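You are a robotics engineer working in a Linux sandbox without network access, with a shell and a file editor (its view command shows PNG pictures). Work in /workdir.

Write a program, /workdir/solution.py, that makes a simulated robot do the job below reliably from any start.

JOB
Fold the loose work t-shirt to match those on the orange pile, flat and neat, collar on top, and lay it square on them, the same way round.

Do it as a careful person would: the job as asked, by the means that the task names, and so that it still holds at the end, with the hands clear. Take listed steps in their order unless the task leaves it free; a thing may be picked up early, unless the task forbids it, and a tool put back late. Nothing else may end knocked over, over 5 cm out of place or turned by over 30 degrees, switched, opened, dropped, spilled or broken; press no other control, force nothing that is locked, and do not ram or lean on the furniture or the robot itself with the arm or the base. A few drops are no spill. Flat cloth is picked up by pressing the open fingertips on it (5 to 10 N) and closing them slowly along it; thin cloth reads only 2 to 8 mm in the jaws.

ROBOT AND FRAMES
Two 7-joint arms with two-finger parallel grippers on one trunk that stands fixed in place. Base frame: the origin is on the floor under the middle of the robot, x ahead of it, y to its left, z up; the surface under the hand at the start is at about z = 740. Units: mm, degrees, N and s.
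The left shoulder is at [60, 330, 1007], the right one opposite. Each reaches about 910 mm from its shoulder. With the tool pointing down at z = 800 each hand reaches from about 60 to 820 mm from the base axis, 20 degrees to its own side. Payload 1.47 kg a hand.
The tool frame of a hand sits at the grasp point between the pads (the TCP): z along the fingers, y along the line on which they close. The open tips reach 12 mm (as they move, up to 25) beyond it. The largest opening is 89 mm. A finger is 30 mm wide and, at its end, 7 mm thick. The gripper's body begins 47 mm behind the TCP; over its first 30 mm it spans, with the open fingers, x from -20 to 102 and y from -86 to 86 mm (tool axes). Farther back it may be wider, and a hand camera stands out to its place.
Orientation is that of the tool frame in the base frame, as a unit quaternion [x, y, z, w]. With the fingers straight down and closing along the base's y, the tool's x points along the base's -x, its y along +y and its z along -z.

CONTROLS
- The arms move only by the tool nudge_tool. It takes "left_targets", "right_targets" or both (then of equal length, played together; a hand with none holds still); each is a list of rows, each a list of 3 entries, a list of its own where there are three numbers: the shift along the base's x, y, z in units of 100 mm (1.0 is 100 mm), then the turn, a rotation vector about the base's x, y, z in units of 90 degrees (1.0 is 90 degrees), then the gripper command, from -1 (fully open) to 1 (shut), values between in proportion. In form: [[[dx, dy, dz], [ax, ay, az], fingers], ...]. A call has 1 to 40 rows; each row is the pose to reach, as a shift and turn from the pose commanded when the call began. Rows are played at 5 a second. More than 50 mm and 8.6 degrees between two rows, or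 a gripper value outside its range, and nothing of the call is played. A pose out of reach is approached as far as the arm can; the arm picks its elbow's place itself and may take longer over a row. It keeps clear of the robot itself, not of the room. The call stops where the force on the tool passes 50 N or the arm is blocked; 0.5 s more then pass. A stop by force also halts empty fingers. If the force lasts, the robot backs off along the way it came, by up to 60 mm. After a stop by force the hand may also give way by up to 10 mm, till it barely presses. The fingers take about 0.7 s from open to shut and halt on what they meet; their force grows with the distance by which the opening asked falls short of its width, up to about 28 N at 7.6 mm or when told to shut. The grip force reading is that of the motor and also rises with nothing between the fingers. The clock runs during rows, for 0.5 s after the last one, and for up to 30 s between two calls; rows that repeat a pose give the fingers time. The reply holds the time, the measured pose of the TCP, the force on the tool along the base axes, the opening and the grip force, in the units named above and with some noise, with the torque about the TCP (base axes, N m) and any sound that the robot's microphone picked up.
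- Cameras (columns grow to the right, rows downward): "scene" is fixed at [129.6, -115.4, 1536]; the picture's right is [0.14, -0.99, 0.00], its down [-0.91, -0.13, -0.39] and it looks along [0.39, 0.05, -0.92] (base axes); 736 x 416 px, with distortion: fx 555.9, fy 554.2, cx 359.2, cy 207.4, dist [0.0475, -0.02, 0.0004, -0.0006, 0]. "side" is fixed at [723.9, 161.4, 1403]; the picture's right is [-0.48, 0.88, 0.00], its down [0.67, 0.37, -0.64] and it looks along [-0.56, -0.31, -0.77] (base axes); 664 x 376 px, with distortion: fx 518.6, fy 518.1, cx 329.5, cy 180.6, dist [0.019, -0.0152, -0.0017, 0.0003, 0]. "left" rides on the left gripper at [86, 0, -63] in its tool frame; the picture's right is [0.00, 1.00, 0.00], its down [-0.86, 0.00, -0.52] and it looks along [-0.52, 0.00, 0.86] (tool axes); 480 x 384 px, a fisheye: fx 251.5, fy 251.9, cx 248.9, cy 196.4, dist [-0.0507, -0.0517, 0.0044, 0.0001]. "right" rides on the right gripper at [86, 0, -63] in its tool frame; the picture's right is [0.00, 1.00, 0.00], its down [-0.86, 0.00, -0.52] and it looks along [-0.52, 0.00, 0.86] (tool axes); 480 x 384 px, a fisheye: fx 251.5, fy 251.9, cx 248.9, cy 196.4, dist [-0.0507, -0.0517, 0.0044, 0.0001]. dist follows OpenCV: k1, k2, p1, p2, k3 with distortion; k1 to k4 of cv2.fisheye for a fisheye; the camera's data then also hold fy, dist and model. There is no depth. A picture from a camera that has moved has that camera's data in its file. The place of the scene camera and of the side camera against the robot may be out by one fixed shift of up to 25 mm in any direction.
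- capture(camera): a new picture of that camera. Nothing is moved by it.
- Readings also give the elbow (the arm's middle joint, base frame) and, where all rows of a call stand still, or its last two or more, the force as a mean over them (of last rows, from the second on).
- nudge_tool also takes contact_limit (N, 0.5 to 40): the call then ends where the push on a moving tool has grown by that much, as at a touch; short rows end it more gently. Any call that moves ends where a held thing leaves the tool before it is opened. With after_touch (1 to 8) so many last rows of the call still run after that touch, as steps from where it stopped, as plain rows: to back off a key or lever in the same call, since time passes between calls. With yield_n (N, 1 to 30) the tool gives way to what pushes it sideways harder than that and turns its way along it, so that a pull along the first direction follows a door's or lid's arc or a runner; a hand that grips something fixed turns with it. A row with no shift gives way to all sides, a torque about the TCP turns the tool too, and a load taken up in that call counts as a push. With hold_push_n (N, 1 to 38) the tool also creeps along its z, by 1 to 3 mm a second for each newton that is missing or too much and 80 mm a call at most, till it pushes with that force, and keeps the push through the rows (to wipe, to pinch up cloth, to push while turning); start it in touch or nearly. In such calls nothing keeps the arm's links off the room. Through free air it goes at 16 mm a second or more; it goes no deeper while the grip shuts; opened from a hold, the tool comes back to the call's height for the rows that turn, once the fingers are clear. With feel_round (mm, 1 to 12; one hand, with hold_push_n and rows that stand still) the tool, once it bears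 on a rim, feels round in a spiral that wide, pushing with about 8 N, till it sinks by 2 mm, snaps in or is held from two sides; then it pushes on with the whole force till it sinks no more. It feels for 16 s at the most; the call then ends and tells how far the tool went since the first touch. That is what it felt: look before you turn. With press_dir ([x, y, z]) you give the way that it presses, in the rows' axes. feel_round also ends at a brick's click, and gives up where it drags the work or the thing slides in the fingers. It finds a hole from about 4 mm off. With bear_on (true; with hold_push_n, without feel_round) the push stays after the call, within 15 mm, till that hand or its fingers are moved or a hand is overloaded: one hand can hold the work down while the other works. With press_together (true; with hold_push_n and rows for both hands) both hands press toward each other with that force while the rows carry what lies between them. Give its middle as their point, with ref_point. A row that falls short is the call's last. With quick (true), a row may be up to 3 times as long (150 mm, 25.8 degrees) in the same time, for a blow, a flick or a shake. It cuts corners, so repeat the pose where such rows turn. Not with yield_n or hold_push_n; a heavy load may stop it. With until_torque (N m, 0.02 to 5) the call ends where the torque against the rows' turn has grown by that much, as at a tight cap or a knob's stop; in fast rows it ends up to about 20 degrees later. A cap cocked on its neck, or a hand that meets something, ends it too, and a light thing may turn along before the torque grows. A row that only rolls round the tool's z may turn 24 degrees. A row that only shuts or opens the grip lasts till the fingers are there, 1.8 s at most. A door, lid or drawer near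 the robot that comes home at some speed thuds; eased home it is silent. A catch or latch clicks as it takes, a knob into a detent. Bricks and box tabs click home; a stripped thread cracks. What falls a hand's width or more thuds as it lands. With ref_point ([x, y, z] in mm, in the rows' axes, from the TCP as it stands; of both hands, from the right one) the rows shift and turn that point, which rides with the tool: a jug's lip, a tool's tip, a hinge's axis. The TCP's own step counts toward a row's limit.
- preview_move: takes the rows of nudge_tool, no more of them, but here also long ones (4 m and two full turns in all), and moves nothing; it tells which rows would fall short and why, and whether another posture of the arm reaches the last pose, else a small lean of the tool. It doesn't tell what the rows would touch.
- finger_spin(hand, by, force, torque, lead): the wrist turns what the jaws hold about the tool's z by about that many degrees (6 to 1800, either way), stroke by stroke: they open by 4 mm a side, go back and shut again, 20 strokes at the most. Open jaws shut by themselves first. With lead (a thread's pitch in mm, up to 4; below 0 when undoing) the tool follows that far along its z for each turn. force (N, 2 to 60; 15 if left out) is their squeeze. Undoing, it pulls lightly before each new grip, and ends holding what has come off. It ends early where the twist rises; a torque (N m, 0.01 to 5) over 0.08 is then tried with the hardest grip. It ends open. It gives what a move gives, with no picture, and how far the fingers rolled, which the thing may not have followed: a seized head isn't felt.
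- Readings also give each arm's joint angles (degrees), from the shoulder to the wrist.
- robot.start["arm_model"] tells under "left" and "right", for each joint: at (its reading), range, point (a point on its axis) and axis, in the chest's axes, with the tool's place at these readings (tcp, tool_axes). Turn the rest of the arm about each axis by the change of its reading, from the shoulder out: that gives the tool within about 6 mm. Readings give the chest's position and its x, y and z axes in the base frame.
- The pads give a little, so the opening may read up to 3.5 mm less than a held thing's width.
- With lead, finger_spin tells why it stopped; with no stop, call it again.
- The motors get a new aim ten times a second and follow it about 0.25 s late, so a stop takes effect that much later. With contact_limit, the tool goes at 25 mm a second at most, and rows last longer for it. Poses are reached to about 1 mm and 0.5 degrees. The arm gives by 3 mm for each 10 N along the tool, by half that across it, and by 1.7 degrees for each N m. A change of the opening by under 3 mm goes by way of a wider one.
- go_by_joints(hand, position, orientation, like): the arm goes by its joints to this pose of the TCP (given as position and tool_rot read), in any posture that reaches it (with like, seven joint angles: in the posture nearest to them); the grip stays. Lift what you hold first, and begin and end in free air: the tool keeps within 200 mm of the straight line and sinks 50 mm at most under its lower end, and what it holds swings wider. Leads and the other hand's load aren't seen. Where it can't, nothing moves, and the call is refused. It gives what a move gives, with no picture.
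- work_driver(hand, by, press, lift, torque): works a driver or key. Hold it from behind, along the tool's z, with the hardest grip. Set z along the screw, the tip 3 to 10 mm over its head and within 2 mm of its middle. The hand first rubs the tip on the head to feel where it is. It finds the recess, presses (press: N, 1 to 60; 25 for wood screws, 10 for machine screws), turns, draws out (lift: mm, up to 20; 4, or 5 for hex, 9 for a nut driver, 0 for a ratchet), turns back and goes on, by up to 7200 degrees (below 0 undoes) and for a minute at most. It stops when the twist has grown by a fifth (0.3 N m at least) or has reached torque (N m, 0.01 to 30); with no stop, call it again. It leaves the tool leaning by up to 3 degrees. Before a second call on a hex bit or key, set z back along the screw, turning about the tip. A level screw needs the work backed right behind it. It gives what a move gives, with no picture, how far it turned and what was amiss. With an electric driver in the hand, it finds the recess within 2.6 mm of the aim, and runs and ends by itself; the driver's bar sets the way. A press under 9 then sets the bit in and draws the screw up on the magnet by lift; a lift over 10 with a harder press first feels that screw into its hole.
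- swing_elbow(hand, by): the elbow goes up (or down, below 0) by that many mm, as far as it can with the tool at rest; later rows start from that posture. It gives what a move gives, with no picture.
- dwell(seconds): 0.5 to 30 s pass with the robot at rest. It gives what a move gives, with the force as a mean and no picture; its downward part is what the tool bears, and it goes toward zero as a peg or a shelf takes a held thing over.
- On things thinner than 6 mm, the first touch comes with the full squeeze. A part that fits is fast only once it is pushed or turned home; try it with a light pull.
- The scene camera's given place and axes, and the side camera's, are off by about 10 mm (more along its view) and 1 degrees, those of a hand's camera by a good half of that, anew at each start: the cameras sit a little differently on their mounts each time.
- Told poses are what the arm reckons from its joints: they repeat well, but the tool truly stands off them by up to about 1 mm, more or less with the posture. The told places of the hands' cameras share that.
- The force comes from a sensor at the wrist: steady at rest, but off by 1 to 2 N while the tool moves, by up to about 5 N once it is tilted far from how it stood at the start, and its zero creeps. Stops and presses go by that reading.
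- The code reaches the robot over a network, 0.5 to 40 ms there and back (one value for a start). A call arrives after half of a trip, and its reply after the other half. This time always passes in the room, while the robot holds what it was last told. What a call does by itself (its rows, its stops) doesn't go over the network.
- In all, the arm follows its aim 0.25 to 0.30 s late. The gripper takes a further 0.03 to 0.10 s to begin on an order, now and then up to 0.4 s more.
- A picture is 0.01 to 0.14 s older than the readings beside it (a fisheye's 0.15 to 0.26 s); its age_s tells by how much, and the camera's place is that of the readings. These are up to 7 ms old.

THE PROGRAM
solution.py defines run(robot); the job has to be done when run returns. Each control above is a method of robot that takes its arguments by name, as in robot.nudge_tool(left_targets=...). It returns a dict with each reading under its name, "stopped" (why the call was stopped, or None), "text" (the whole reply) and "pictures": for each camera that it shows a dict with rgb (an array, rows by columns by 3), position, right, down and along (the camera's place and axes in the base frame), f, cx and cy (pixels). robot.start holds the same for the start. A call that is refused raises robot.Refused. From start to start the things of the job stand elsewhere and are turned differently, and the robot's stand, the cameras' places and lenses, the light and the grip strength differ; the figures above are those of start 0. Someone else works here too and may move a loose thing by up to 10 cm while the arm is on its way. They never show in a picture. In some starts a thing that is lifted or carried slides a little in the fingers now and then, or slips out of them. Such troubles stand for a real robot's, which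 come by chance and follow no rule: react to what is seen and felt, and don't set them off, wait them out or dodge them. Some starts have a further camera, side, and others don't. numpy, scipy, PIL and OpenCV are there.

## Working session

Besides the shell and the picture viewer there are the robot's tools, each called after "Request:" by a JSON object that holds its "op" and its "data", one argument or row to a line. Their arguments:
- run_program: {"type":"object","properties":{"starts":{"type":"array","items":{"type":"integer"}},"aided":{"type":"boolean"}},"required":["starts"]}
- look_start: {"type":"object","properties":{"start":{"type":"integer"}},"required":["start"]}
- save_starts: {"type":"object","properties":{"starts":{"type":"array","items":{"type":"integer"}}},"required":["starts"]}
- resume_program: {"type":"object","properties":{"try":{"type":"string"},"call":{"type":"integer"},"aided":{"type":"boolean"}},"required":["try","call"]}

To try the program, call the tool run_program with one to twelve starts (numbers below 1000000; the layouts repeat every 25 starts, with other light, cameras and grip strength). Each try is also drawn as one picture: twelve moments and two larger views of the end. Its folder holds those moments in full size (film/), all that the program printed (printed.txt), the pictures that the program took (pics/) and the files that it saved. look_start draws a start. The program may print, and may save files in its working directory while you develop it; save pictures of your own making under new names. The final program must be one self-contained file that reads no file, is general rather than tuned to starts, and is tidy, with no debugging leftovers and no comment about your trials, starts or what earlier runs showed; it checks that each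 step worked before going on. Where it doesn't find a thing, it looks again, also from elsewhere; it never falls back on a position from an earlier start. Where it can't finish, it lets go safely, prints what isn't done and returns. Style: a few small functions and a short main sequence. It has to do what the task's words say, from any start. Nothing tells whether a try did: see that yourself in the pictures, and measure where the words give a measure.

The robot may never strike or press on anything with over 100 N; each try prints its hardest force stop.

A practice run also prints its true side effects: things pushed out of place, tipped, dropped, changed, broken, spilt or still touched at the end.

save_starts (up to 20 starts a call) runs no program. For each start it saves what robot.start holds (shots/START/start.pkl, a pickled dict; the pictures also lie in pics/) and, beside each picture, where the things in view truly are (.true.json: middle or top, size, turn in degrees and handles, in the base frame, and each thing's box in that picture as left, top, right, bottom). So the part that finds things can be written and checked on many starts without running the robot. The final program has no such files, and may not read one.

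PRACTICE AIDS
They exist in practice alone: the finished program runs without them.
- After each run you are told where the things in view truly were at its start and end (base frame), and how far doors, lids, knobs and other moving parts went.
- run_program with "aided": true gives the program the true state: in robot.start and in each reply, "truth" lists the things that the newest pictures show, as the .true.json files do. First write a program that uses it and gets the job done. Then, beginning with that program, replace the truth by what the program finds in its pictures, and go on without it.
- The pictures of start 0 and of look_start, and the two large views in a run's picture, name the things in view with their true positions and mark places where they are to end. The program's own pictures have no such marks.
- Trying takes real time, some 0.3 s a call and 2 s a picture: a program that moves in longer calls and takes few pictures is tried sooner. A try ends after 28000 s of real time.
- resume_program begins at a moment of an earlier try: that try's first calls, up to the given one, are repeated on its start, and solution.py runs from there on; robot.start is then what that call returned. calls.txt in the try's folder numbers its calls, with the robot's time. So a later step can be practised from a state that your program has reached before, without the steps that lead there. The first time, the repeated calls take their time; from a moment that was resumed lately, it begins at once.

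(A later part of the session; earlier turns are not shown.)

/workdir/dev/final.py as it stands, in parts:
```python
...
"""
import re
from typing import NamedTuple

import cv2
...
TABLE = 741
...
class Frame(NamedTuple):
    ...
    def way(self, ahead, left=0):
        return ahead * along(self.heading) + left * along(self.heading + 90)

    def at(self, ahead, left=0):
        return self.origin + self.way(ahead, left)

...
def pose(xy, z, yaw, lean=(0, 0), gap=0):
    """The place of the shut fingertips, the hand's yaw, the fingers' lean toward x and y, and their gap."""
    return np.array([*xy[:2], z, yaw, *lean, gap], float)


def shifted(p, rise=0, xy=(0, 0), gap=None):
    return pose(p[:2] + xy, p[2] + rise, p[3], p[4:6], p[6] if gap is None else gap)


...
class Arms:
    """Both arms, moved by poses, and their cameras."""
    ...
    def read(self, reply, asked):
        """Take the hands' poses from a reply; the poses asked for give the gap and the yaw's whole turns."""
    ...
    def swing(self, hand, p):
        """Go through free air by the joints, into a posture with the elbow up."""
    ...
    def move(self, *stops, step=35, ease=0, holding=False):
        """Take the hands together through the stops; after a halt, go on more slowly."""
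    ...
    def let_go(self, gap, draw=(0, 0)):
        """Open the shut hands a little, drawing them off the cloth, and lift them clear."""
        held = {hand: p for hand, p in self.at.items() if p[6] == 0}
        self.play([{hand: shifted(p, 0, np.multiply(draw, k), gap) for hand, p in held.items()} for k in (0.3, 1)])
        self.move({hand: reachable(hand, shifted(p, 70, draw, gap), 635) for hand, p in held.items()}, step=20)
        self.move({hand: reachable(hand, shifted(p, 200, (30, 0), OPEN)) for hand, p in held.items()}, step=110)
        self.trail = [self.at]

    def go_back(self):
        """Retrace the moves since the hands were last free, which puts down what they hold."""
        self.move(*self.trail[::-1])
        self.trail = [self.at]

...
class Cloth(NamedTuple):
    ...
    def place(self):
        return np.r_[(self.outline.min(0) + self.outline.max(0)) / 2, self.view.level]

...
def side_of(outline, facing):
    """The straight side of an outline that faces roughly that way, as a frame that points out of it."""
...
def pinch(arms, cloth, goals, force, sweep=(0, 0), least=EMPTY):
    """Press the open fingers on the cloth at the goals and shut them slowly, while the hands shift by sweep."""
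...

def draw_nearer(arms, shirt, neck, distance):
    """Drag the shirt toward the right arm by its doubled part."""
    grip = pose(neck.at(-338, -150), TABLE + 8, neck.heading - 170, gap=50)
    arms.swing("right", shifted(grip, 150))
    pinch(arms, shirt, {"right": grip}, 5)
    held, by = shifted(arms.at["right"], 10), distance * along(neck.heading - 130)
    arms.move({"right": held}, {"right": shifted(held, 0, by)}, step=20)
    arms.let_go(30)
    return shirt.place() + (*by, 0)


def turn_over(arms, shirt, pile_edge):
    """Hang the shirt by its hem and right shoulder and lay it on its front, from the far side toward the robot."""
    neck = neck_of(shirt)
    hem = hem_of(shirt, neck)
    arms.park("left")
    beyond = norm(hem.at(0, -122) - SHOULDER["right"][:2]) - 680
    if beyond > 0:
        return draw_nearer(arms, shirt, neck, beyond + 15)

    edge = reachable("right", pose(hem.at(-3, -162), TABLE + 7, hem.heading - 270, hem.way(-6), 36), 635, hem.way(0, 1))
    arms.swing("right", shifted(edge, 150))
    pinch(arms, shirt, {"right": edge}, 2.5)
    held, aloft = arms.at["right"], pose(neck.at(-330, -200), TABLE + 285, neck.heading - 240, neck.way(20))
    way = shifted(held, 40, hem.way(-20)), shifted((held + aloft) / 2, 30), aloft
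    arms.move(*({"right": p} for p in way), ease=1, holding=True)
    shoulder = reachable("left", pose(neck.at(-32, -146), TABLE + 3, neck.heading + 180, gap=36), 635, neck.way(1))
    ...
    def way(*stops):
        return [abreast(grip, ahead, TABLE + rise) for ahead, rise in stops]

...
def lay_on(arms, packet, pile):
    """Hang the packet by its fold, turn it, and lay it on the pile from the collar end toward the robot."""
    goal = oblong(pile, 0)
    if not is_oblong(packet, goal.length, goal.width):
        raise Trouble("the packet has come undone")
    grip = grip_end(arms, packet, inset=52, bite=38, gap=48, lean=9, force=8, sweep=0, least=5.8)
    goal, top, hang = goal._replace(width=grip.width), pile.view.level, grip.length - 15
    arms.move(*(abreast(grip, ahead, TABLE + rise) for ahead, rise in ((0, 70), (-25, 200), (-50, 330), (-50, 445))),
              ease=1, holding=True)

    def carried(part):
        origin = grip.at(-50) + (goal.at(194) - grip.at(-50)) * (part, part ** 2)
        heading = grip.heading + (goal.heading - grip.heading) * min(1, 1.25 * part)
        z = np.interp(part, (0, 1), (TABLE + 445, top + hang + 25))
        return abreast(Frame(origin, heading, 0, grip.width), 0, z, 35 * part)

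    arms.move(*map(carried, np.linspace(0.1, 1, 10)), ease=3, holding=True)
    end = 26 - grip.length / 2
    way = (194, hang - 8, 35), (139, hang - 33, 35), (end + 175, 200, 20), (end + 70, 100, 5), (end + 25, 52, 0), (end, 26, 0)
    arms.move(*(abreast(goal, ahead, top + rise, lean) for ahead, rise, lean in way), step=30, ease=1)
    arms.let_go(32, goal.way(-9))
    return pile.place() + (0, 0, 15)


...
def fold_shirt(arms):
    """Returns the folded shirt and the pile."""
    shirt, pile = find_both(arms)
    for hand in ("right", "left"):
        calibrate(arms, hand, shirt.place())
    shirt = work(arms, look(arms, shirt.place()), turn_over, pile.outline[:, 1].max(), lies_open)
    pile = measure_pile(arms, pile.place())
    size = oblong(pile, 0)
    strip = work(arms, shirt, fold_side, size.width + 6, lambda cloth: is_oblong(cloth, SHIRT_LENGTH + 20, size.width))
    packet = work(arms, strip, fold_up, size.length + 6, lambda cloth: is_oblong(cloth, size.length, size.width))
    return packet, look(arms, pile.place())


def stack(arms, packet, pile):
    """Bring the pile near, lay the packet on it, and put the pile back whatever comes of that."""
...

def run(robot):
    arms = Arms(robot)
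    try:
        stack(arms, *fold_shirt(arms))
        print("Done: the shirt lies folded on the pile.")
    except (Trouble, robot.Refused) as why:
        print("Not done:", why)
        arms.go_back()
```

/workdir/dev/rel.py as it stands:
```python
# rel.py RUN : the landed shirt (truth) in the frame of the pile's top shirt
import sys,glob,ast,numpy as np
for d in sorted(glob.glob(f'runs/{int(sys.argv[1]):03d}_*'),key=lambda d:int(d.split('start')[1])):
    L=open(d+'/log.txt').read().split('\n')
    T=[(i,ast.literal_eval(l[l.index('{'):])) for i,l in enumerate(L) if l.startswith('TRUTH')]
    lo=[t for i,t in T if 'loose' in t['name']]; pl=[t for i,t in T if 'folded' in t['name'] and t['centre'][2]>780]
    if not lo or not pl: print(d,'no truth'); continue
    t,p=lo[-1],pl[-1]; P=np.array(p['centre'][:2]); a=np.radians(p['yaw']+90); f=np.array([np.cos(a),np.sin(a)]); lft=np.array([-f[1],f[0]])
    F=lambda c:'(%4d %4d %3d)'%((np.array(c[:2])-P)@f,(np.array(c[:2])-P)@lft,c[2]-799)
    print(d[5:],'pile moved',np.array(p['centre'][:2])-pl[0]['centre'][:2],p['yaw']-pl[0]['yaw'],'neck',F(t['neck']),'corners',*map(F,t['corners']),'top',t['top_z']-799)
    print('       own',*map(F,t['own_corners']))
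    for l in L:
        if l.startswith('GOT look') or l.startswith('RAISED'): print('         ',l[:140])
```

View /workdir/dev/m.png

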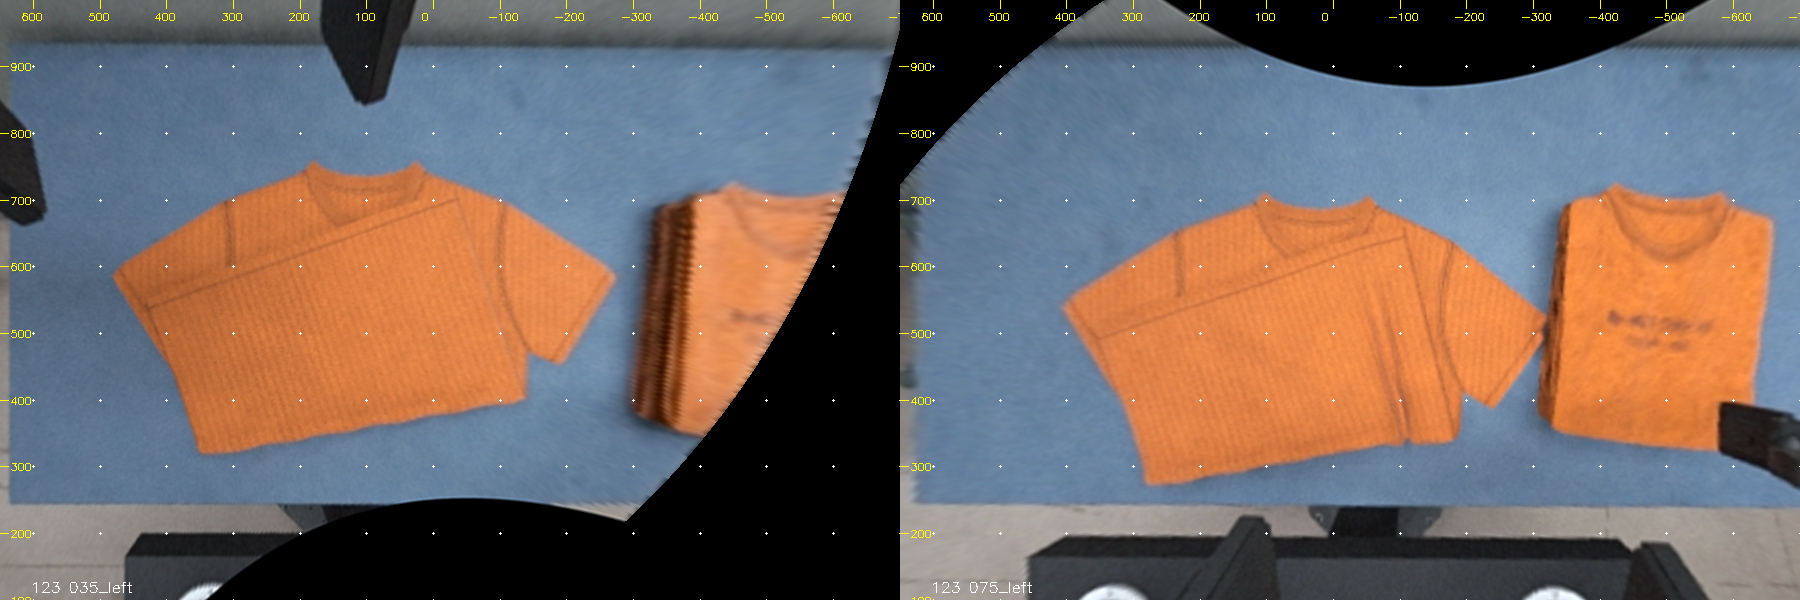

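```bash
cd /workdir; python3 - <<'E'
s=open('dev/final.py').read()
a=s.index('def draw_nearer'); b=s.index('def turn_over')
s=s[:a]+'''def draw_nearer(arms, shirt, distance):
    """Drag the doubled shirt toward the robot by the middle of its crease."""
    crease = side_of(shirt.outline, 190)
    grip = pose(crease.at(-5), TABLE + 8, crease.heading - 270, crease.way(-6), 42)
    arms.swing("right", shifted(grip, 150))
    pinch(arms, shirt, {"right": grip}, 6, crease.way(-21))
    held = shifted(arms.at["right"], 10)
    arms.move({"right": held}, {"right": shifted(held, 0, crease.way(distance))}, step=20)
    arms.let_go(30)
    return shirt.place() + (*crease.way(distance), 0)


'''+s[b:]
s=s.replace("return draw_nearer(arms, shirt, neck, beyond + 15)","return draw_nearer(arms, shirt, 1.1 * beyond + 18)")
s=s.replace("fold_up, size.length + 6,","fold_up, size.length - 3,")
s=s.replace("goal.at(194)","goal.at(190)").replace("way = (194, hang - 8, 35), (139, hang - 33, 35)","way = (190, hang - 8, 35), (135, hang - 33, 35)")
a=s.index('def run(robot)')
s=s[:a]+'''def run(robot):
    arms = Arms(robot)
    try:
        stack(arms, *fold_shirt(arms))
        print("Done: the shirt lies folded on the pile.")
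    except Exception as why:
        print("Not done: the shirt does not lie folded and square on the pile;", why)
        with suppress(Trouble, robot.Refused):
            arms.go_back()
'''
s=s.replace("import re\nfrom typing","import re\nfrom contextlib import suppress\nfrom typing")
open('dev/final.py','w').write(s)
E
cat dev/final.py dev/spy.py > solution.py; python3 -c "import solution"
```

```text
(no output)
```

Request:
{"op": "run_program", "data": {
  "starts": [123,106,111,105,107,109,114,103,110,112,116,119],
  "aided": true
}}

```text
start 123: the program ran to its end; ended at 241 s after 134 calls; force stops 0; side effects: none; picture: runs/032_start123/film.png
truly, at the start (base frame, mm): loose work t-shirt middle [530.0, 119.0, 744.0], its own corners (two of the hem, then the upper outer ends) [[550.0, 432.0, 747.0], [717.0, -32.0, 746.0], [608.0, -261.0, 741.0], [607.0, 463.0, 741.0]], the middle of its top edge [739.0, 102.0, 742.0], 64% lying open; folded orange t-shirt middle [529.0, -457.0, 789.0], turned -96.0 degrees
truly, at the end (base frame, mm): loose work t-shirt middle [418.0, 147.0, 746.0], its own corners (two of the hem, then the upper outer ends) [[474.0, -218.0, 753.0], [368.0, -205.0, 759.0], [490.0, 320.0, 745.0], [378.0, 325.0, 767.0]], the middle of its top edge [423.0, 451.0, 742.0], 53% lying open; folded orange t-shirt middle [529.0, -457.0, 789.0], turned -96.0 degrees; folded orange t-shirt middle [539.0, -469.0, 769.0], turned -95.0 degrees; folded orange t-shirt middle [544.0, -466.0, 749.0], turned -97.0 degrees
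Not done: the shirt does not lie folded and square on the pile; fold up: the cloth has moved

start 106: the program ran to its end; ended at 233 s after 134 calls; force stops 0; side effects: none; picture: runs/032_start106/film.png
truly, at the start (base frame, mm): loose work t-shirt middle [465.0, 151.0, 744.0], its own corners (two of the hem, then the upper outer ends) [[439.0, 464.0, 747.0], [671.0, 28.0, 746.0], [596.0, -213.0, 741.0], [492.0, 503.0, 741.0]], the middle of its top edge [674.0, 164.0, 742.0], 64% lying open
truly, at the end (base frame, mm): loose work t-shirt middle [420.0, 130.0, 746.0], its own corners (two of the hem, then the upper outer ends) [[466.0, -229.0, 751.0], [359.0, -224.0, 748.0], [493.0, 301.0, 745.0], [352.0, 310.0, 766.0]], the middle of its top edge [434.0, 436.0, 742.0], 53% lying open; folded orange t-shirt middle [517.0, -470.0, 789.0], turned -92.0 degrees; folded orange t-shirt middle [527.0, -477.0, 769.0], turned -91.0 degrees; folded orange t-shirt middle [533.0, -475.0, 749.0], turned -94.0 degrees
Not done: the shirt does not lie folded and square on the pile; fold up: the cloth has moved

start 111: the program ran to its end; ended at 80 s after 60 calls; force stops 0; side effects: none; picture: runs/032_start111/film.png
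truly, at the start (base frame, mm): loose work t-shirt middle [520.0, 122.0, 744.0], its own corners (two of the hem, then the upper outer ends) [[524.0, 436.0, 747.0], [715.0, -19.0, 746.0], [618.0, -253.0, 741.0], [579.0, 470.0, 741.0]], the middle of its top edge [730.0, 116.0, 742.0], 64% lying open; folded orange t-shirt middle [544.0, -494.0, 789.0], turned -96.0 degrees
truly, at the end (base frame, mm): loose work t-shirt middle [446.0, 102.0, 744.0], its own corners (two of the hem, then the upper outer ends) [[449.0, 410.0, 748.0], [635.0, -22.0, 758.0], [549.0, -265.0, 741.0], [504.0, 444.0, 741.0]], the middle of its top edge [657.0, 100.0, 742.0], 63% lying open; folded orange t-shirt middle [544.0, -494.0, 789.0], turned -96.0 degrees; folded orange t-shirt middle [553.0, -505.0, 769.0], turned -94.0 degrees; folded orange t-shirt middle [559.0, -502.0, 749.0], turned -97.0 degrees
Not done: the shirt does not lie folded and square on the pile; turn over: the hem cannot be made out

start 105: the program ran to its end; ended at 295 s after 153 calls; force stops 0; side effects: none; picture: runs/032_start105/film.png
truly, at the start (base frame, mm): loose work t-shirt middle [509.0, 132.0, 744.0], its own corners (two of the hem, then the upper outer ends) [[560.0, 442.0, 747.0], [680.0, -38.0, 746.0], [548.0, -254.0, 741.0], [620.0, 467.0, 741.0]], the middle of its top edge [715.0, 93.0, 742.0], 64% lying open
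truly, at the end (base frame, mm): loose work t-shirt middle [523.0, -549.0, 812.0], its own corners (two of the hem, then the upper outer ends) [[672.0, -468.0, 808.0], [670.0, -627.0, 808.0], [590.0, -493.0, 822.0], [591.0, -586.0, 804.0]], the middle of its top edge [709.0, -533.0, 800.0], 28% lying open; folded orange t-shirt middle [543.0, -544.0, 789.0], turned -86.0 degrees
Done: the shirt lies folded on the pile.

start 107: the program ran to its end; ended at 301 s after 153 calls; force stops 0; side effects: none; picture: runs/032_start107/film.png
truly, at the start (base frame, mm): loose work t-shirt middle [483.0, 162.0, 744.0], its own corners (two of the hem, then the upper outer ends) [[555.0, 467.0, 747.0], [642.0, -19.0, 746.0], [497.0, -226.0, 741.0], [616.0, 488.0, 741.0]], the middle of its top edge [686.0, 110.0, 742.0], 63% lying open
truly, at the end (base frame, mm): loose work t-shirt middle [514.0, -497.0, 813.0], its own corners (two of the hem, then the upper outer ends) [[665.0, -409.0, 806.0], [660.0, -573.0, 806.0], [585.0, -444.0, 810.0], [583.0, -558.0, 824.0]], the middle of its top edge [700.0, -491.0, 800.0], 28% lying open; folded orange t-shirt middle [535.0, -499.0, 789.0], turned -92.0 degrees
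Done: the shirt lies folded on the pile.

start 109: the program ran to its end; ended at 288 s after 153 calls; force stops 0; side effects: none; picture: runs/032_start109/film.png
truly, at the start (base frame, mm): loose work t-shirt middle [484.0, 118.0, 744.0], its own corners (two of the hem, then the upper outer ends) [[503.0, 431.0, 746.0], [671.0, -33.0, 746.0], [563.0, -262.0, 741.0], [560.0, 462.0, 741.0]], the middle of its top edge [693.0, 101.0, 742.0], 64% lying open
truly, at the end (base frame, mm): loose work t-shirt middle [530.0, -486.0, 811.0], its own corners (two of the hem, then the upper outer ends) [[674.0, -387.0, 804.0], [682.0, -571.0, 803.0], [598.0, -437.0, 824.0], [607.0, -524.0, 804.0]], the middle of its top edge [713.0, -456.0, 800.0], 29% lying open; folded orange t-shirt middle [553.0, -479.0, 789.0], turned -84.0 degrees
Done: the shirt lies folded on the pile.

start 114: the program ran to its end; ended at 284 s after 153 calls; force stops 0; side effects: none; picture: runs/032_start114/film.png
truly, at the start (base frame, mm): loose work t-shirt middle [489.0, 100.0, 744.0], its own corners (two of the hem, then the upper outer ends) [[534.0, 411.0, 747.0], [664.0, -66.0, 746.0], [537.0, -285.0, 741.0], [594.0, 437.0, 741.0]], the middle of its top edge [696.0, 66.0, 742.0], 64% lying open
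truly, at the end (base frame, mm): loose work t-shirt middle [449.0, -517.0, 811.0], its own corners (two of the hem, then the upper outer ends) [[605.0, -463.0, 813.0], [588.0, -613.0, 812.0], [528.0, -476.0, 811.0], [508.0, -580.0, 806.0]], the middle of its top edge [636.0, -532.0, 800.0], 29% lying open; folded orange t-shirt middle [468.0, -514.0, 789.0], turned -97.0 degrees
Done: the shirt lies folded on the pile.

start 103: the program ran to its end; ended at 273 s after 138 calls; force stops 0; side effects: none; picture: runs/032_start103/film.png
truly, at the start (base frame, mm): loose work t-shirt middle [468.0, 4.0, 744.0], its own corners (two of the hem, then the upper outer ends) [[448.0, 318.0, 747.0], [672.0, -122.0, 746.0], [593.0, -362.0, 741.0], [501.0, 356.0, 741.0]], the middle of its top edge [677.0, 13.0, 742.0], 64% lying open
truly, at the end (base frame, mm): loose work t-shirt middle [398.0, -622.0, 812.0], its own corners (two of the hem, then the upper outer ends) [[551.0, -506.0, 808.0], [553.0, -671.0, 811.0], [462.0, -581.0, 825.0], [453.0, -653.0, 804.0]], the middle of its top edge [579.0, -590.0, 800.0], 28% lying open; folded orange t-shirt middle [419.0, -615.0, 789.0], turned -84.0 degrees
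Done: the shirt lies folded on the pile.

start 110: the program ran to its end; ended at 272 s after 138 calls; force stops 0; side effects: none; picture: runs/032_start110/film.png
truly, at the start (base frame, mm): loose work t-shirt middle [442.0, 35.0, 744.0], its own corners (two of the hem, then the upper outer ends) [[487.0, 346.0, 746.0], [616.0, -131.0, 746.0], [489.0, -350.0, 741.0], [546.0, 372.0, 741.0]], the middle of its top edge [648.0, 1.0, 742.0], 64% lying open
truly, at the end (base frame, mm): loose work t-shirt middle [405.0, -609.0, 814.0], its own corners (two of the hem, then the upper outer ends) [[558.0, -522.0, 808.0], [553.0, -665.0, 804.0], [464.0, -544.0, 813.0], [473.0, -652.0, 829.0]], the middle of its top edge [588.0, -582.0, 800.0], 28% lying open; folded orange t-shirt middle [428.0, -603.0, 789.0], turned -84.0 degrees
Done: the shirt lies folded on the pile.

start 112: the program ran to its end; ended at 290 s after 138 calls; force stops 0; side effects: none; picture: runs/032_start112/film.png
truly, at the start (base frame, mm): loose work t-shirt middle [454.0, 27.0, 744.0], its own corners (two of the hem, then the upper outer ends) [[480.0, 340.0, 747.0], [638.0, -128.0, 746.0], [525.0, -354.0, 741.0], [538.0, 370.0, 741.0]], the middle of its top edge [663.0, 6.0, 742.0], 64% lying open
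truly, at the end (base frame, mm): loose work t-shirt middle [457.0, -563.0, 813.0], its own corners (two of the hem, then the upper outer ends) [[604.0, -467.0, 804.0], [606.0, -642.0, 808.0], [533.0, -514.0, 818.0], [523.0, -617.0, 823.0]], the middle of its top edge [645.0, -561.0, 800.0], 29% lying open; folded orange t-shirt middle [476.0, -562.0, 789.0], turned -91.0 degrees
Done: the shirt lies folded on the pile.

start 116: the program ran to its end; ended at 267 s after 138 calls; force stops 0; side effects: none; picture: runs/032_start116/film.png
truly, at the start (base frame, mm): loose work t-shirt middle [426.0, 75.0, 744.0], its own corners (two of the hem, then the upper outer ends) [[456.0, 388.0, 747.0], [607.0, -83.0, 746.0], [491.0, -307.0, 741.0], [514.0, 417.0, 741.0]], the middle of its top edge [633.0, 50.0, 742.0], 64% lying open
truly, at the end (base frame, mm): loose work t-shirt middle [471.0, -560.0, 813.0], its own corners (two of the hem, then the upper outer ends) [[632.0, -480.0, 803.0], [597.0, -668.0, 803.0], [549.0, -521.0, 814.0], [526.0, -609.0, 821.0]], the middle of its top edge [657.0, -579.0, 800.0], 29% lying open; folded orange t-shirt middle [494.0, -563.0, 789.0], turned -97.0 degrees
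Done: the shirt lies folded on the pile.

start 119: the program ran to its end; ended at 272 s after 138 calls; force stops 0; side effects: none; picture: runs/032_start119/film.png
truly, at the start (base frame, mm): loose work t-shirt middle [486.0, 44.0, 744.0], its own corners (two of the hem, then the upper outer ends) [[508.0, 357.0, 746.0], [672.0, -109.0, 746.0], [562.0, -336.0, 741.0], [565.0, 388.0, 741.0]], the middle of its top edge [695.0, 25.0, 742.0], 64% lying open
truly, at the end (base frame, mm): loose work t-shirt middle [536.0, -592.0, 813.0], its own corners (two of the hem, then the upper outer ends) [[667.0, -467.0, 804.0], [689.0, -619.0, 809.0], [598.0, -530.0, 809.0], [600.0, -614.0, 808.0]], the middle of its top edge [717.0, -541.0, 800.0], 28% lying open; folded orange t-shirt middle [560.0, -578.0, 789.0], turned -76.0 degrees
Done: the shirt lies folded on the pile.
```

```bash
cd /workdir; python3 dev/rel.py 32 | grep -v "GOT look cloth at \[[0-9]" | cut -c1-170; grep -E "GOT (look|calib)|RAISED" runs/032_start1{23,06,11}/log.txt | cut -c6-160; ls runs/032_start123/pics/*.png | xargs -n1 basename | tr '\n' ' '
```

```text
032_start103 pile moved [17.  8.] 3.0 neck ( 161    8   1) corners (-174  122  35) (-169 -146  15) ( 156 -129   6) ( 140  139   1) top 40.0
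       own ( 142   94   9) ( 127  -69  12) (  46   29  26) (  29  -41   5)
          GOT look cloth at [ 402. -624.  798.] frame [400.2, -624.7, 3.8, 351.5, 271.8]
          GOT look cloth at [ 402. -624.  798.] frame [400.2, -623.8, 3.6, 351.1, 270.9]
          GOT look cloth at [ 379. -355.  798.] frame [378.2, -355.7, 4.9, 355.6, 270.2]
          GOT look cloth at [ 379. -358.  813.] frame [375.9, -355.1, 6.4, 373.5, 277.9]
          GOT look cloth at [ 415. -622.  813.] frame [413.6, -618.1, 7.7, 367.6, 278.6]
032_start105 pile moved [-5.  3.] 0.0 neck ( 166    0   1) corners (-174  123  16) (-174 -137  24) ( 150 -137   7) ( 154  133   0) top 43.0
       own ( 133   66   9) ( 120  -91   9) (  50   47  23) (  44  -45   5)
          GOT look cloth at [ 546.  -548.   798.6] frame [544.4, -548.4, 5.0, 351.0, 271.1]
          GOT look cloth at [ 545.  -548.   798.6] frame [544.2, -548.4, 4.9, 351.2, 270.7]
          GOT look cloth at [ 520.  -283.   798.6] frame [519.0, -283.7, 6.1, 351.6, 270.2]
          GOT look cloth at [ 517.  -286.   813.6] frame [517.6, -285.9, 5.0, 370.6, 275.1]
          GOT look cloth at [ 538.  -550.   813.6] frame [538.0, -549.5, 3.4, 368.5, 275.1]
032_start106 pile moved [0. 0.] 0.0 neck (-114  902 -57) corners (-248  891 -51) (-246  231 -54) (  26  244 -50) (   8  901 -56) top -29.0
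       own ( -59  239 -48) (-166  240 -51) ( -50  769 -54) (-192  773 -33)
          GOT look cloth at [ 512.  -474.   798.1] frame [511.7, -472.9, -1.6, 351.1, 271.5]
          RAISED pinch Missed('the cloth has moved')
          RAISED grip_end Missed('the cloth has moved')
          RAISED fold_up Missed('the cloth has moved')
          RAISED pinch Missed('the cloth has moved')
          RAISED grip_end Missed('the cloth has moved')
          RAISED fold_up Missed('the cloth has moved')
          RAISED pinch Missed('the cloth has moved')
          RAISED grip_end Missed('the cloth has moved')
          RAISED fold_up Missed('the cloth has moved')
          RAISED pinch Missed('the cloth has moved')
          RAISED grip_end Missed('the cloth has moved')
          RAISED fold_up Missed('the cloth has moved')
032_start107 pile moved [20.  2.] 3.0 neck ( 164   13   1) corners (-183  113  35) (-167 -139  23) ( 152 -130  -4) ( 150  138   4) top 42.0
       own ( 126   94   7) ( 127  -69   7) (  48   56  11) (  50  -57  25)
          GOT look cloth at [ 512.  -504.   798.6] frame [512.1, -502.9, -4.2, 349.6, 270.1]
          GOT look cloth at [ 512.  -502.   798.6] frame [512.1, -502.7, -4.3, 349.6, 270.0]
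          GOT look cloth at [ 527.  -276.   798.6] frame [526.9, -275.4, -3.1, 349.5, 269.5]
          GOT look cloth at [ 525.  -273.   813.6] frame [524.8, -271.5, -0.6, 366.9, 273.2]
          GOT look cloth at [ 531.  -496.   813.6] frame [530.8, -498.0, 1.5, 368.6, 273.6]
032_start109 pile moved [-2.  7.] 0.0 neck ( 161    6   1) corners (-178  124  17) (-177 -139  24) ( 146 -143  12) ( 147  140  -1) top 40.0
       own ( 129   78   5) ( 118 -104   4) (  49   37  25) (  49  -50   5)
          GOT look cloth at [ 552.  -488.   798.7] frame [551.0, -487.6, 6.6, 350.9, 271.0]
          GOT look cloth at [ 550.  -486.   798.7] frame [549.8, -487.0, 6.5, 349.7, 270.4]
          GOT look cloth at [ 524.  -277.   798.7] frame [523.7, -277.1, 7.7, 351.4, 270.1]
          GOT look cloth at [ 519.  -277.   813.7] frame [519.3, -280.0, 6.9, 367.3, 280.8]
          GOT look cloth at [ 544.  -482.   813.7] frame [544.0, -484.8, 6.3, 367.7, 281.8]
032_start110 pile moved [24.  6.] 5.0 neck ( 161    4   1) corners (-174  117  18) (-168 -143  26) ( 155 -128   8) ( 145  137   0) top 46.0
       own ( 137   66   9) ( 117  -74   5) (  41   54  14) (  39  -53  30)
          GOT look cloth at [ 403.  -609.   798.4] frame [401.2, -609.4, 2.2, 350.5, 270.7]
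          GOT look cloth at [ 403.  -608.   798.4] frame [401.2, -609.2, 2.0, 351.0, 270.1]
          GOT look cloth at [ 387.  -339.   798.4] frame [387.2, -339.8, 3.7, 353.3, 270.5]
          GOT look cloth at [ 384.  -341.   813.4] frame [380.3, -338.6, 6.0, 375.5, 270.7]
          GOT look cloth at [ 423.  -610.   813.4] frame [420.7, -605.4, 8.3, 370.4, 268.9]
032_start111 pile moved [0. 0.] 0.0 neck (  50  602 -57) corners (-401  766 -60) (-182  268 -56) ( -18  228 -58) (-159  943 -57) top -35.0
       own (-188  889 -51) (  41  478 -41) ( -18  228 -58) (-137  928 -58)
          RAISED hem_of Missed('the hem cannot be made out')
          RAISED turn_over Missed('the hem cannot be made out')
          RAISED hem_of Missed('the hem cannot be made out')
          RAISED turn_over Missed('the hem cannot be made out')
          RAISED hem_of Missed('the hem cannot be made out')
          RAISED turn_over Missed('the hem cannot be made out')
032_start112 pile moved [24.  6.] 4.0 neck ( 168    3   1) corners (-173  123  25) (-167 -139  15) ( 162 -130  -2) ( 153  138   9) top 41.0
       own ( 126   97   5) ( 131  -77   9) (  56   48  19) (  47  -54  24)
          GOT look cloth at [ 449.  -570.   799.1] frame [449.1, -570.0, -4.3, 351.6, 271.4]
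          GOT look cloth at [ 448.  -570.   799.1] frame [449.1, -569.5, -4.4, 351.9, 271.3]
          GOT look cloth at [ 469.  -277.   799.1] frame [469.0, -276.8, -3.0, 352.3, 271.0]
          GOT look cloth at [ 469.  -276.   814.1] frame [468.9, -275.8, -0.4, 375.3, 277.3]
          GOT look cloth at [ 475.  -562.   814.1] frame [474.2, -564.4, 1.9, 374.6, 277.7]
032_start114 pile moved [4. 5.] 1.0 neck ( 168    2   1) corners (-168 -139  26) ( 153 -145   3) ( 150  137   4) (-178  114  31) top 42.0
       own ( 129   67  14) ( 131  -83  13) (  54   45  12) (  47  -60   7)
          GOT look cloth at [ 458.  -520.   798.6] frame [460.4, -521.1, -7.5, 351.2, 271.4]
          GOT look cloth at [ 458.  -520.   798.6] frame [460.3, -520.5, -7.7, 351.5, 270.8]
          GOT look cloth at [ 487.  -290.   798.6] frame [488.5, -290.6, -6.1, 350.6, 270.2]
          GOT look cloth at [ 489.  -294.   813.6] frame [490.4, -293.6, -6.3, 370.8, 278.8]
          GOT look cloth at [ 465.  -521.   813.6] frame [465.4, -519.7, -6.8, 370.7, 279.5]
032_start116 pile moved [9. 8.] 2.0 neck ( 163    3   1) corners (-178 -130  25) ( 142 -143   0) ( 155  139   9) (-171  131  21) top 45.0
       own ( 126   99   4) ( 115  -91   4) (  49   48  15) (  37  -41  22)
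          GOT look cloth at [ 480.  -570.   797.9] frame [481.8, -570.3, -8.3, 351.2, 271.0]
          GOT look cloth at [ 480.  -569.   797.9] frame [481.7, -570.0, -8.3, 351.5, 270.9]
          GOT look cloth at [ 519.  -288.   797.9] frame [521.0, -288.2, -7.0, 351.9, 270.3]
          GOT look cloth at [ 520.  -289.   812.9] frame [519.2, -285.3, -6.6, 373.3, 281.7]
          GOT look cloth at [ 490.  -564.   812.9] frame [489.1, -560.5, -6.5, 373.4, 281.1]
032_start119 pile moved [9. 4.] 2.0 neck ( 161   -2   1) corners (-175  118  20) (-174 -144  19) ( 155 -138   3) ( 151  122   7) top 44.0
       own ( 130   81   5) ( 115  -70  10) (  48   37  10) (  30  -44   9)
          GOT look cloth at [ 546.  -587.   798.3] frame [547.7, -586.0, 12.4, 349.8, 271.5]
          GOT look cloth at [ 546.  -587.   798.3] frame [547.6, -586.0, 12.4, 350.3, 271.1]
          GOT look cloth at [ 481.  -302.   798.3] frame [483.2, -300.6, 13.9, 352.4, 270.3]
          GOT look cloth at [ 478.  -312.   813.3] frame [479.4, -306.4, 14.5, 371.9, 274.8]
          GOT look cloth at [ 553.  -594.   813.3] frame [554.0, -588.4, 14.6, 370.5, 275.7]
032_start123 pile moved [0. 0.] 0.0 neck (-200  891 -57) corners (-333  867 -45) (-279  223 -50) (   1  241 -57) ( -64  895 -53) top -20.0
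       own ( -79  231 -46) (-186  233 -40) (-120  768 -54) (-231  761 -32)
          GOT look cloth at [ 524.  -458.   798.4] frame [524.6, -458.7, -5.2, 351.3, 270.5]
          RAISED pinch Missed('the cloth has moved')
          RAISED grip_end Missed('the cloth has moved')
          RAISED fold_up Missed('the cloth has moved')
          RAISED pinch Missed('the cloth has moved')
          RAISED grip_end Missed('the cloth has moved')
          RAISED fold_up Missed('the cloth has moved')
          RAISED pinch Missed('the cloth has moved')
          RAISED grip_end Missed('the cloth has moved')
          RAISED fold_up Missed('the cloth has moved')
          RAISED pinch Missed('the cloth has moved')
          RAISED grip_end Missed('the cloth has moved')
          RAISED fold_up Missed('the cloth has moved')
032_start123/log.txt:GOT calibrate [ 0.2  1.3 -2.7 -0.2 -0.1 -0.2]
032_start123/log.txt:GOT calibrate [ 0.7  2.2 -1.4  0.3 -0.1 -0.5]
032_start123/log.txt:GOT look cloth at [537. 102. 744.] frame [545.8, 97.4, -83.0, 746.2, 335.4]
032_start123/log.txt:GOT look cloth at [462.  86. 744.] frame [472.2, 81.3, -82.7, 733.8, 333.0]
032_start123/log.txt:GOT look cloth at [521. 122. 744.] frame [470.3, 111.4, -98.3, 715.6, 406.6]
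032_start123/log.txt:GOT look cloth at [ 524.  -458.   798.4] frame [524.6, -458.7, -5.2, 351.3, 270.5]
032_start123/log.txt:GOT look cloth at [417. 122. 748.] frame [416.8, 122.4, -90.3, 686.2, 273.5]
032_start123/log.txt:RAISED pinch Missed('the cloth has moved')
032_start123/log.txt:RAISED grip_end Missed('the cloth has moved')
032_start123/log.txt:RAISED fold_up Missed('the cloth has moved')
032_start123/log.txt:GOT look cloth at [417. 123. 748.] frame [416.8, 123.3, -90.2, 688.1, 273.5]
032_start123/log.txt:RAISED pinch Missed('the cloth has moved')
032_start123/log.txt:RAISED grip_end Missed('the cloth has moved')
032_start123/log.txt:RAISED fold_up Missed('the cloth has moved')
032_start123/log.txt:GOT look cloth at [416. 123. 748.] frame [416.5, 123.3, -90.3, 688.1, 273.4]
032_start123/log.txt:RAISED pinch Missed('the cloth has moved')
032_start123/log.txt:RAISED grip_end Missed('the cloth has moved')
032_start123/log.txt:RAISED fold_up Missed('the cloth has moved')
032_start123/log.txt:GOT look cloth at [417. 123. 748.] frame [416.8, 123.3, -90.3, 688.1, 273.6]
032_start123/log.txt:RAISED pinch Missed('the cloth has moved')
032_start123/log.txt:RAISED grip_end Missed('the cloth has moved')
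032_start123/log.txt:RAISED fold_up Missed('the cloth has moved')
032_start123/log.txt:GOT look cloth at [417. 123. 748.] frame [416.8, 123.3, -90.3, 688.1, 273.6]
032_start106/log.txt:GOT calibrate [ 1.9  1.4  2.8 -0.   0.3  0.1]
032_start106/log.txt:GOT calibrate [ 3.9  0.8 -0.2  0.6 -0.4  0.4]
032_start106/log.txt:GOT look cloth at [464. 140. 744.] frame [485.4, 131.7, -77.8, 752.9, 335.6]
032_start106/log.txt:GOT look cloth at [416. 116. 744.] frame [437.4, 107.9, -78.4, 738.8, 335.3]
032_start106/log.txt:GOT look cloth at [522. 107. 744.] frame [473.5, 94.6, -98.3, 723.1, 412.1]
032_start106/log.txt:GOT look cloth at [ 512.  -474.   798.1] frame [511.7, -472.9, -1.6, 351.1, 271.5]
032_start106/log.txt:GOT look cloth at [418. 104. 748.] frame [419.8, 103.8, -91.1, 693.8, 272.7]
032_start106/log.txt:RAISED pinch Missed('the cloth has moved')
032_start106/log.txt:RAISED grip_end Missed('the cloth has moved')
032_start106/log.txt:RAISED fold_up Missed('the cloth has moved')
032_start106/log.txt:GOT look cloth at [418. 104. 748.] frame [420.0, 103.8, -91.1, 693.8, 272.7]
032_start106/log.txt:RAISED pinch Missed('the cloth has moved')
032_start106/log.txt:RAISED grip_end Missed('the cloth has moved')
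032_start106/log.txt:RAISED fold_up Missed('the cloth has moved')
032_start106/log.txt:GOT look cloth at [418. 104. 748.] frame [420.0, 103.8, -91.1, 693.8, 272.8]
032_start106/log.txt:RAISED pinch Missed('the cloth has moved')
032_start106/log.txt:RAISED grip_end Missed('the cloth has moved')
032_start106/log.txt:RAISED fold_up Missed('the cloth has moved')
032_start106/log.txt:GOT look cloth at [418. 104. 748.] frame [419.8, 103.8, -91.0, 693.7, 272.8]
032_start106/log.txt:RAISED pinch Missed('the cloth has moved')
032_start106/log.txt:RAISED grip_end Missed('the cloth has moved')
032_start106/log.txt:RAISED fold_up Missed('the cloth has moved')
032_start106/log.txt:GOT look cloth at [418. 104. 748.] frame [419.7, 103.8, -91.1, 693.7, 272.6]
032_start111/log.txt:GOT calibrate [ 1.6 -0.  -0.2 -0.4 -0.1  0.1]
032_start111/log.txt:GOT calibrate [ 4.2  1.4  8.3  0.3  0.4 -0.8]
032_start111/log.txt:GOT look cloth at [525. 108. 744.] frame [538.1, 103.1, -82.4, 750.1, 336.1]
032_start111/log.txt:GOT look cloth at [451.  89. 744.] frame [465.4, 83.3, -81.3, 735.8, 333.9]
032_start111/log.txt:RAISED hem_of Missed('the hem cannot be made out')
032_start111/log.txt:RAISED turn_over Missed('the hem cannot be made out')
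032_start111/log.txt:GOT look cloth at [451.  89. 744.] frame [465.2, 83.2, -81.3, 735.7, 334.1]
032_start111/log.txt:RAISED hem_of Missed('the hem cannot be made out')
032_start111/log.txt:RAISED turn_over Missed('the hem cannot be made out')
032_start111/log.txt:GOT look cloth at [451.  89. 744.] frame [465.2, 83.2, -81.3, 735.7, 334.3]
032_start111/log.txt:RAISED hem_of Missed('the hem cannot be made out')
032_start111/log.txt:RAISED turn_over Missed('the hem cannot be made out')
032_start111/log.txt:GOT look cloth at [451.  89. 744.] frame [465.2, 83.2, -81.3, 735.7, 334.3]
000_left.png 000_right.png 000_scene.png 000_side.png 005_right.png 008_right.png 012_right.png 015_right.png 019_right.png 024_left.png 027_left.png 031_left.png 035_left.png 039_left.png 045_right.png 058_left.png 064_right.png 072_left.png 087_left.png 095_right.png 101_left.png 103_right.png 115_left.png 121_left.png 126_left.png 132_left.png 138_left.png 143_left.png 149_left.png 155_left.png 160_left.png 
```

```bash
cd /workdir; python3 dev/ov.py "032_start123" 4 1.6 748 150 850 -550 550 left:-3 left:-2; cp dev/m.png dev/m1.png; python3 dev/ov.py "032_start1[01][165]" 3 1.3 744 150 850 -350 550 left:5 ;  python3 -c "
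import cv2,numpy as np
a=cv2.imread('dev/m1.png');b=cv2.imread('dev/m.png');a=a[:,:a.shape[1]//2];b=cv2.resize(b,(1900,b.shape[0]*1900//b.shape[1]));a=np.pad(a,((0,0),(0,1900-a.shape[1]),(0,0)));cv2.imwrite('dev/m.png',np.vstack([a,b]))"
```

```text
(no output)
```

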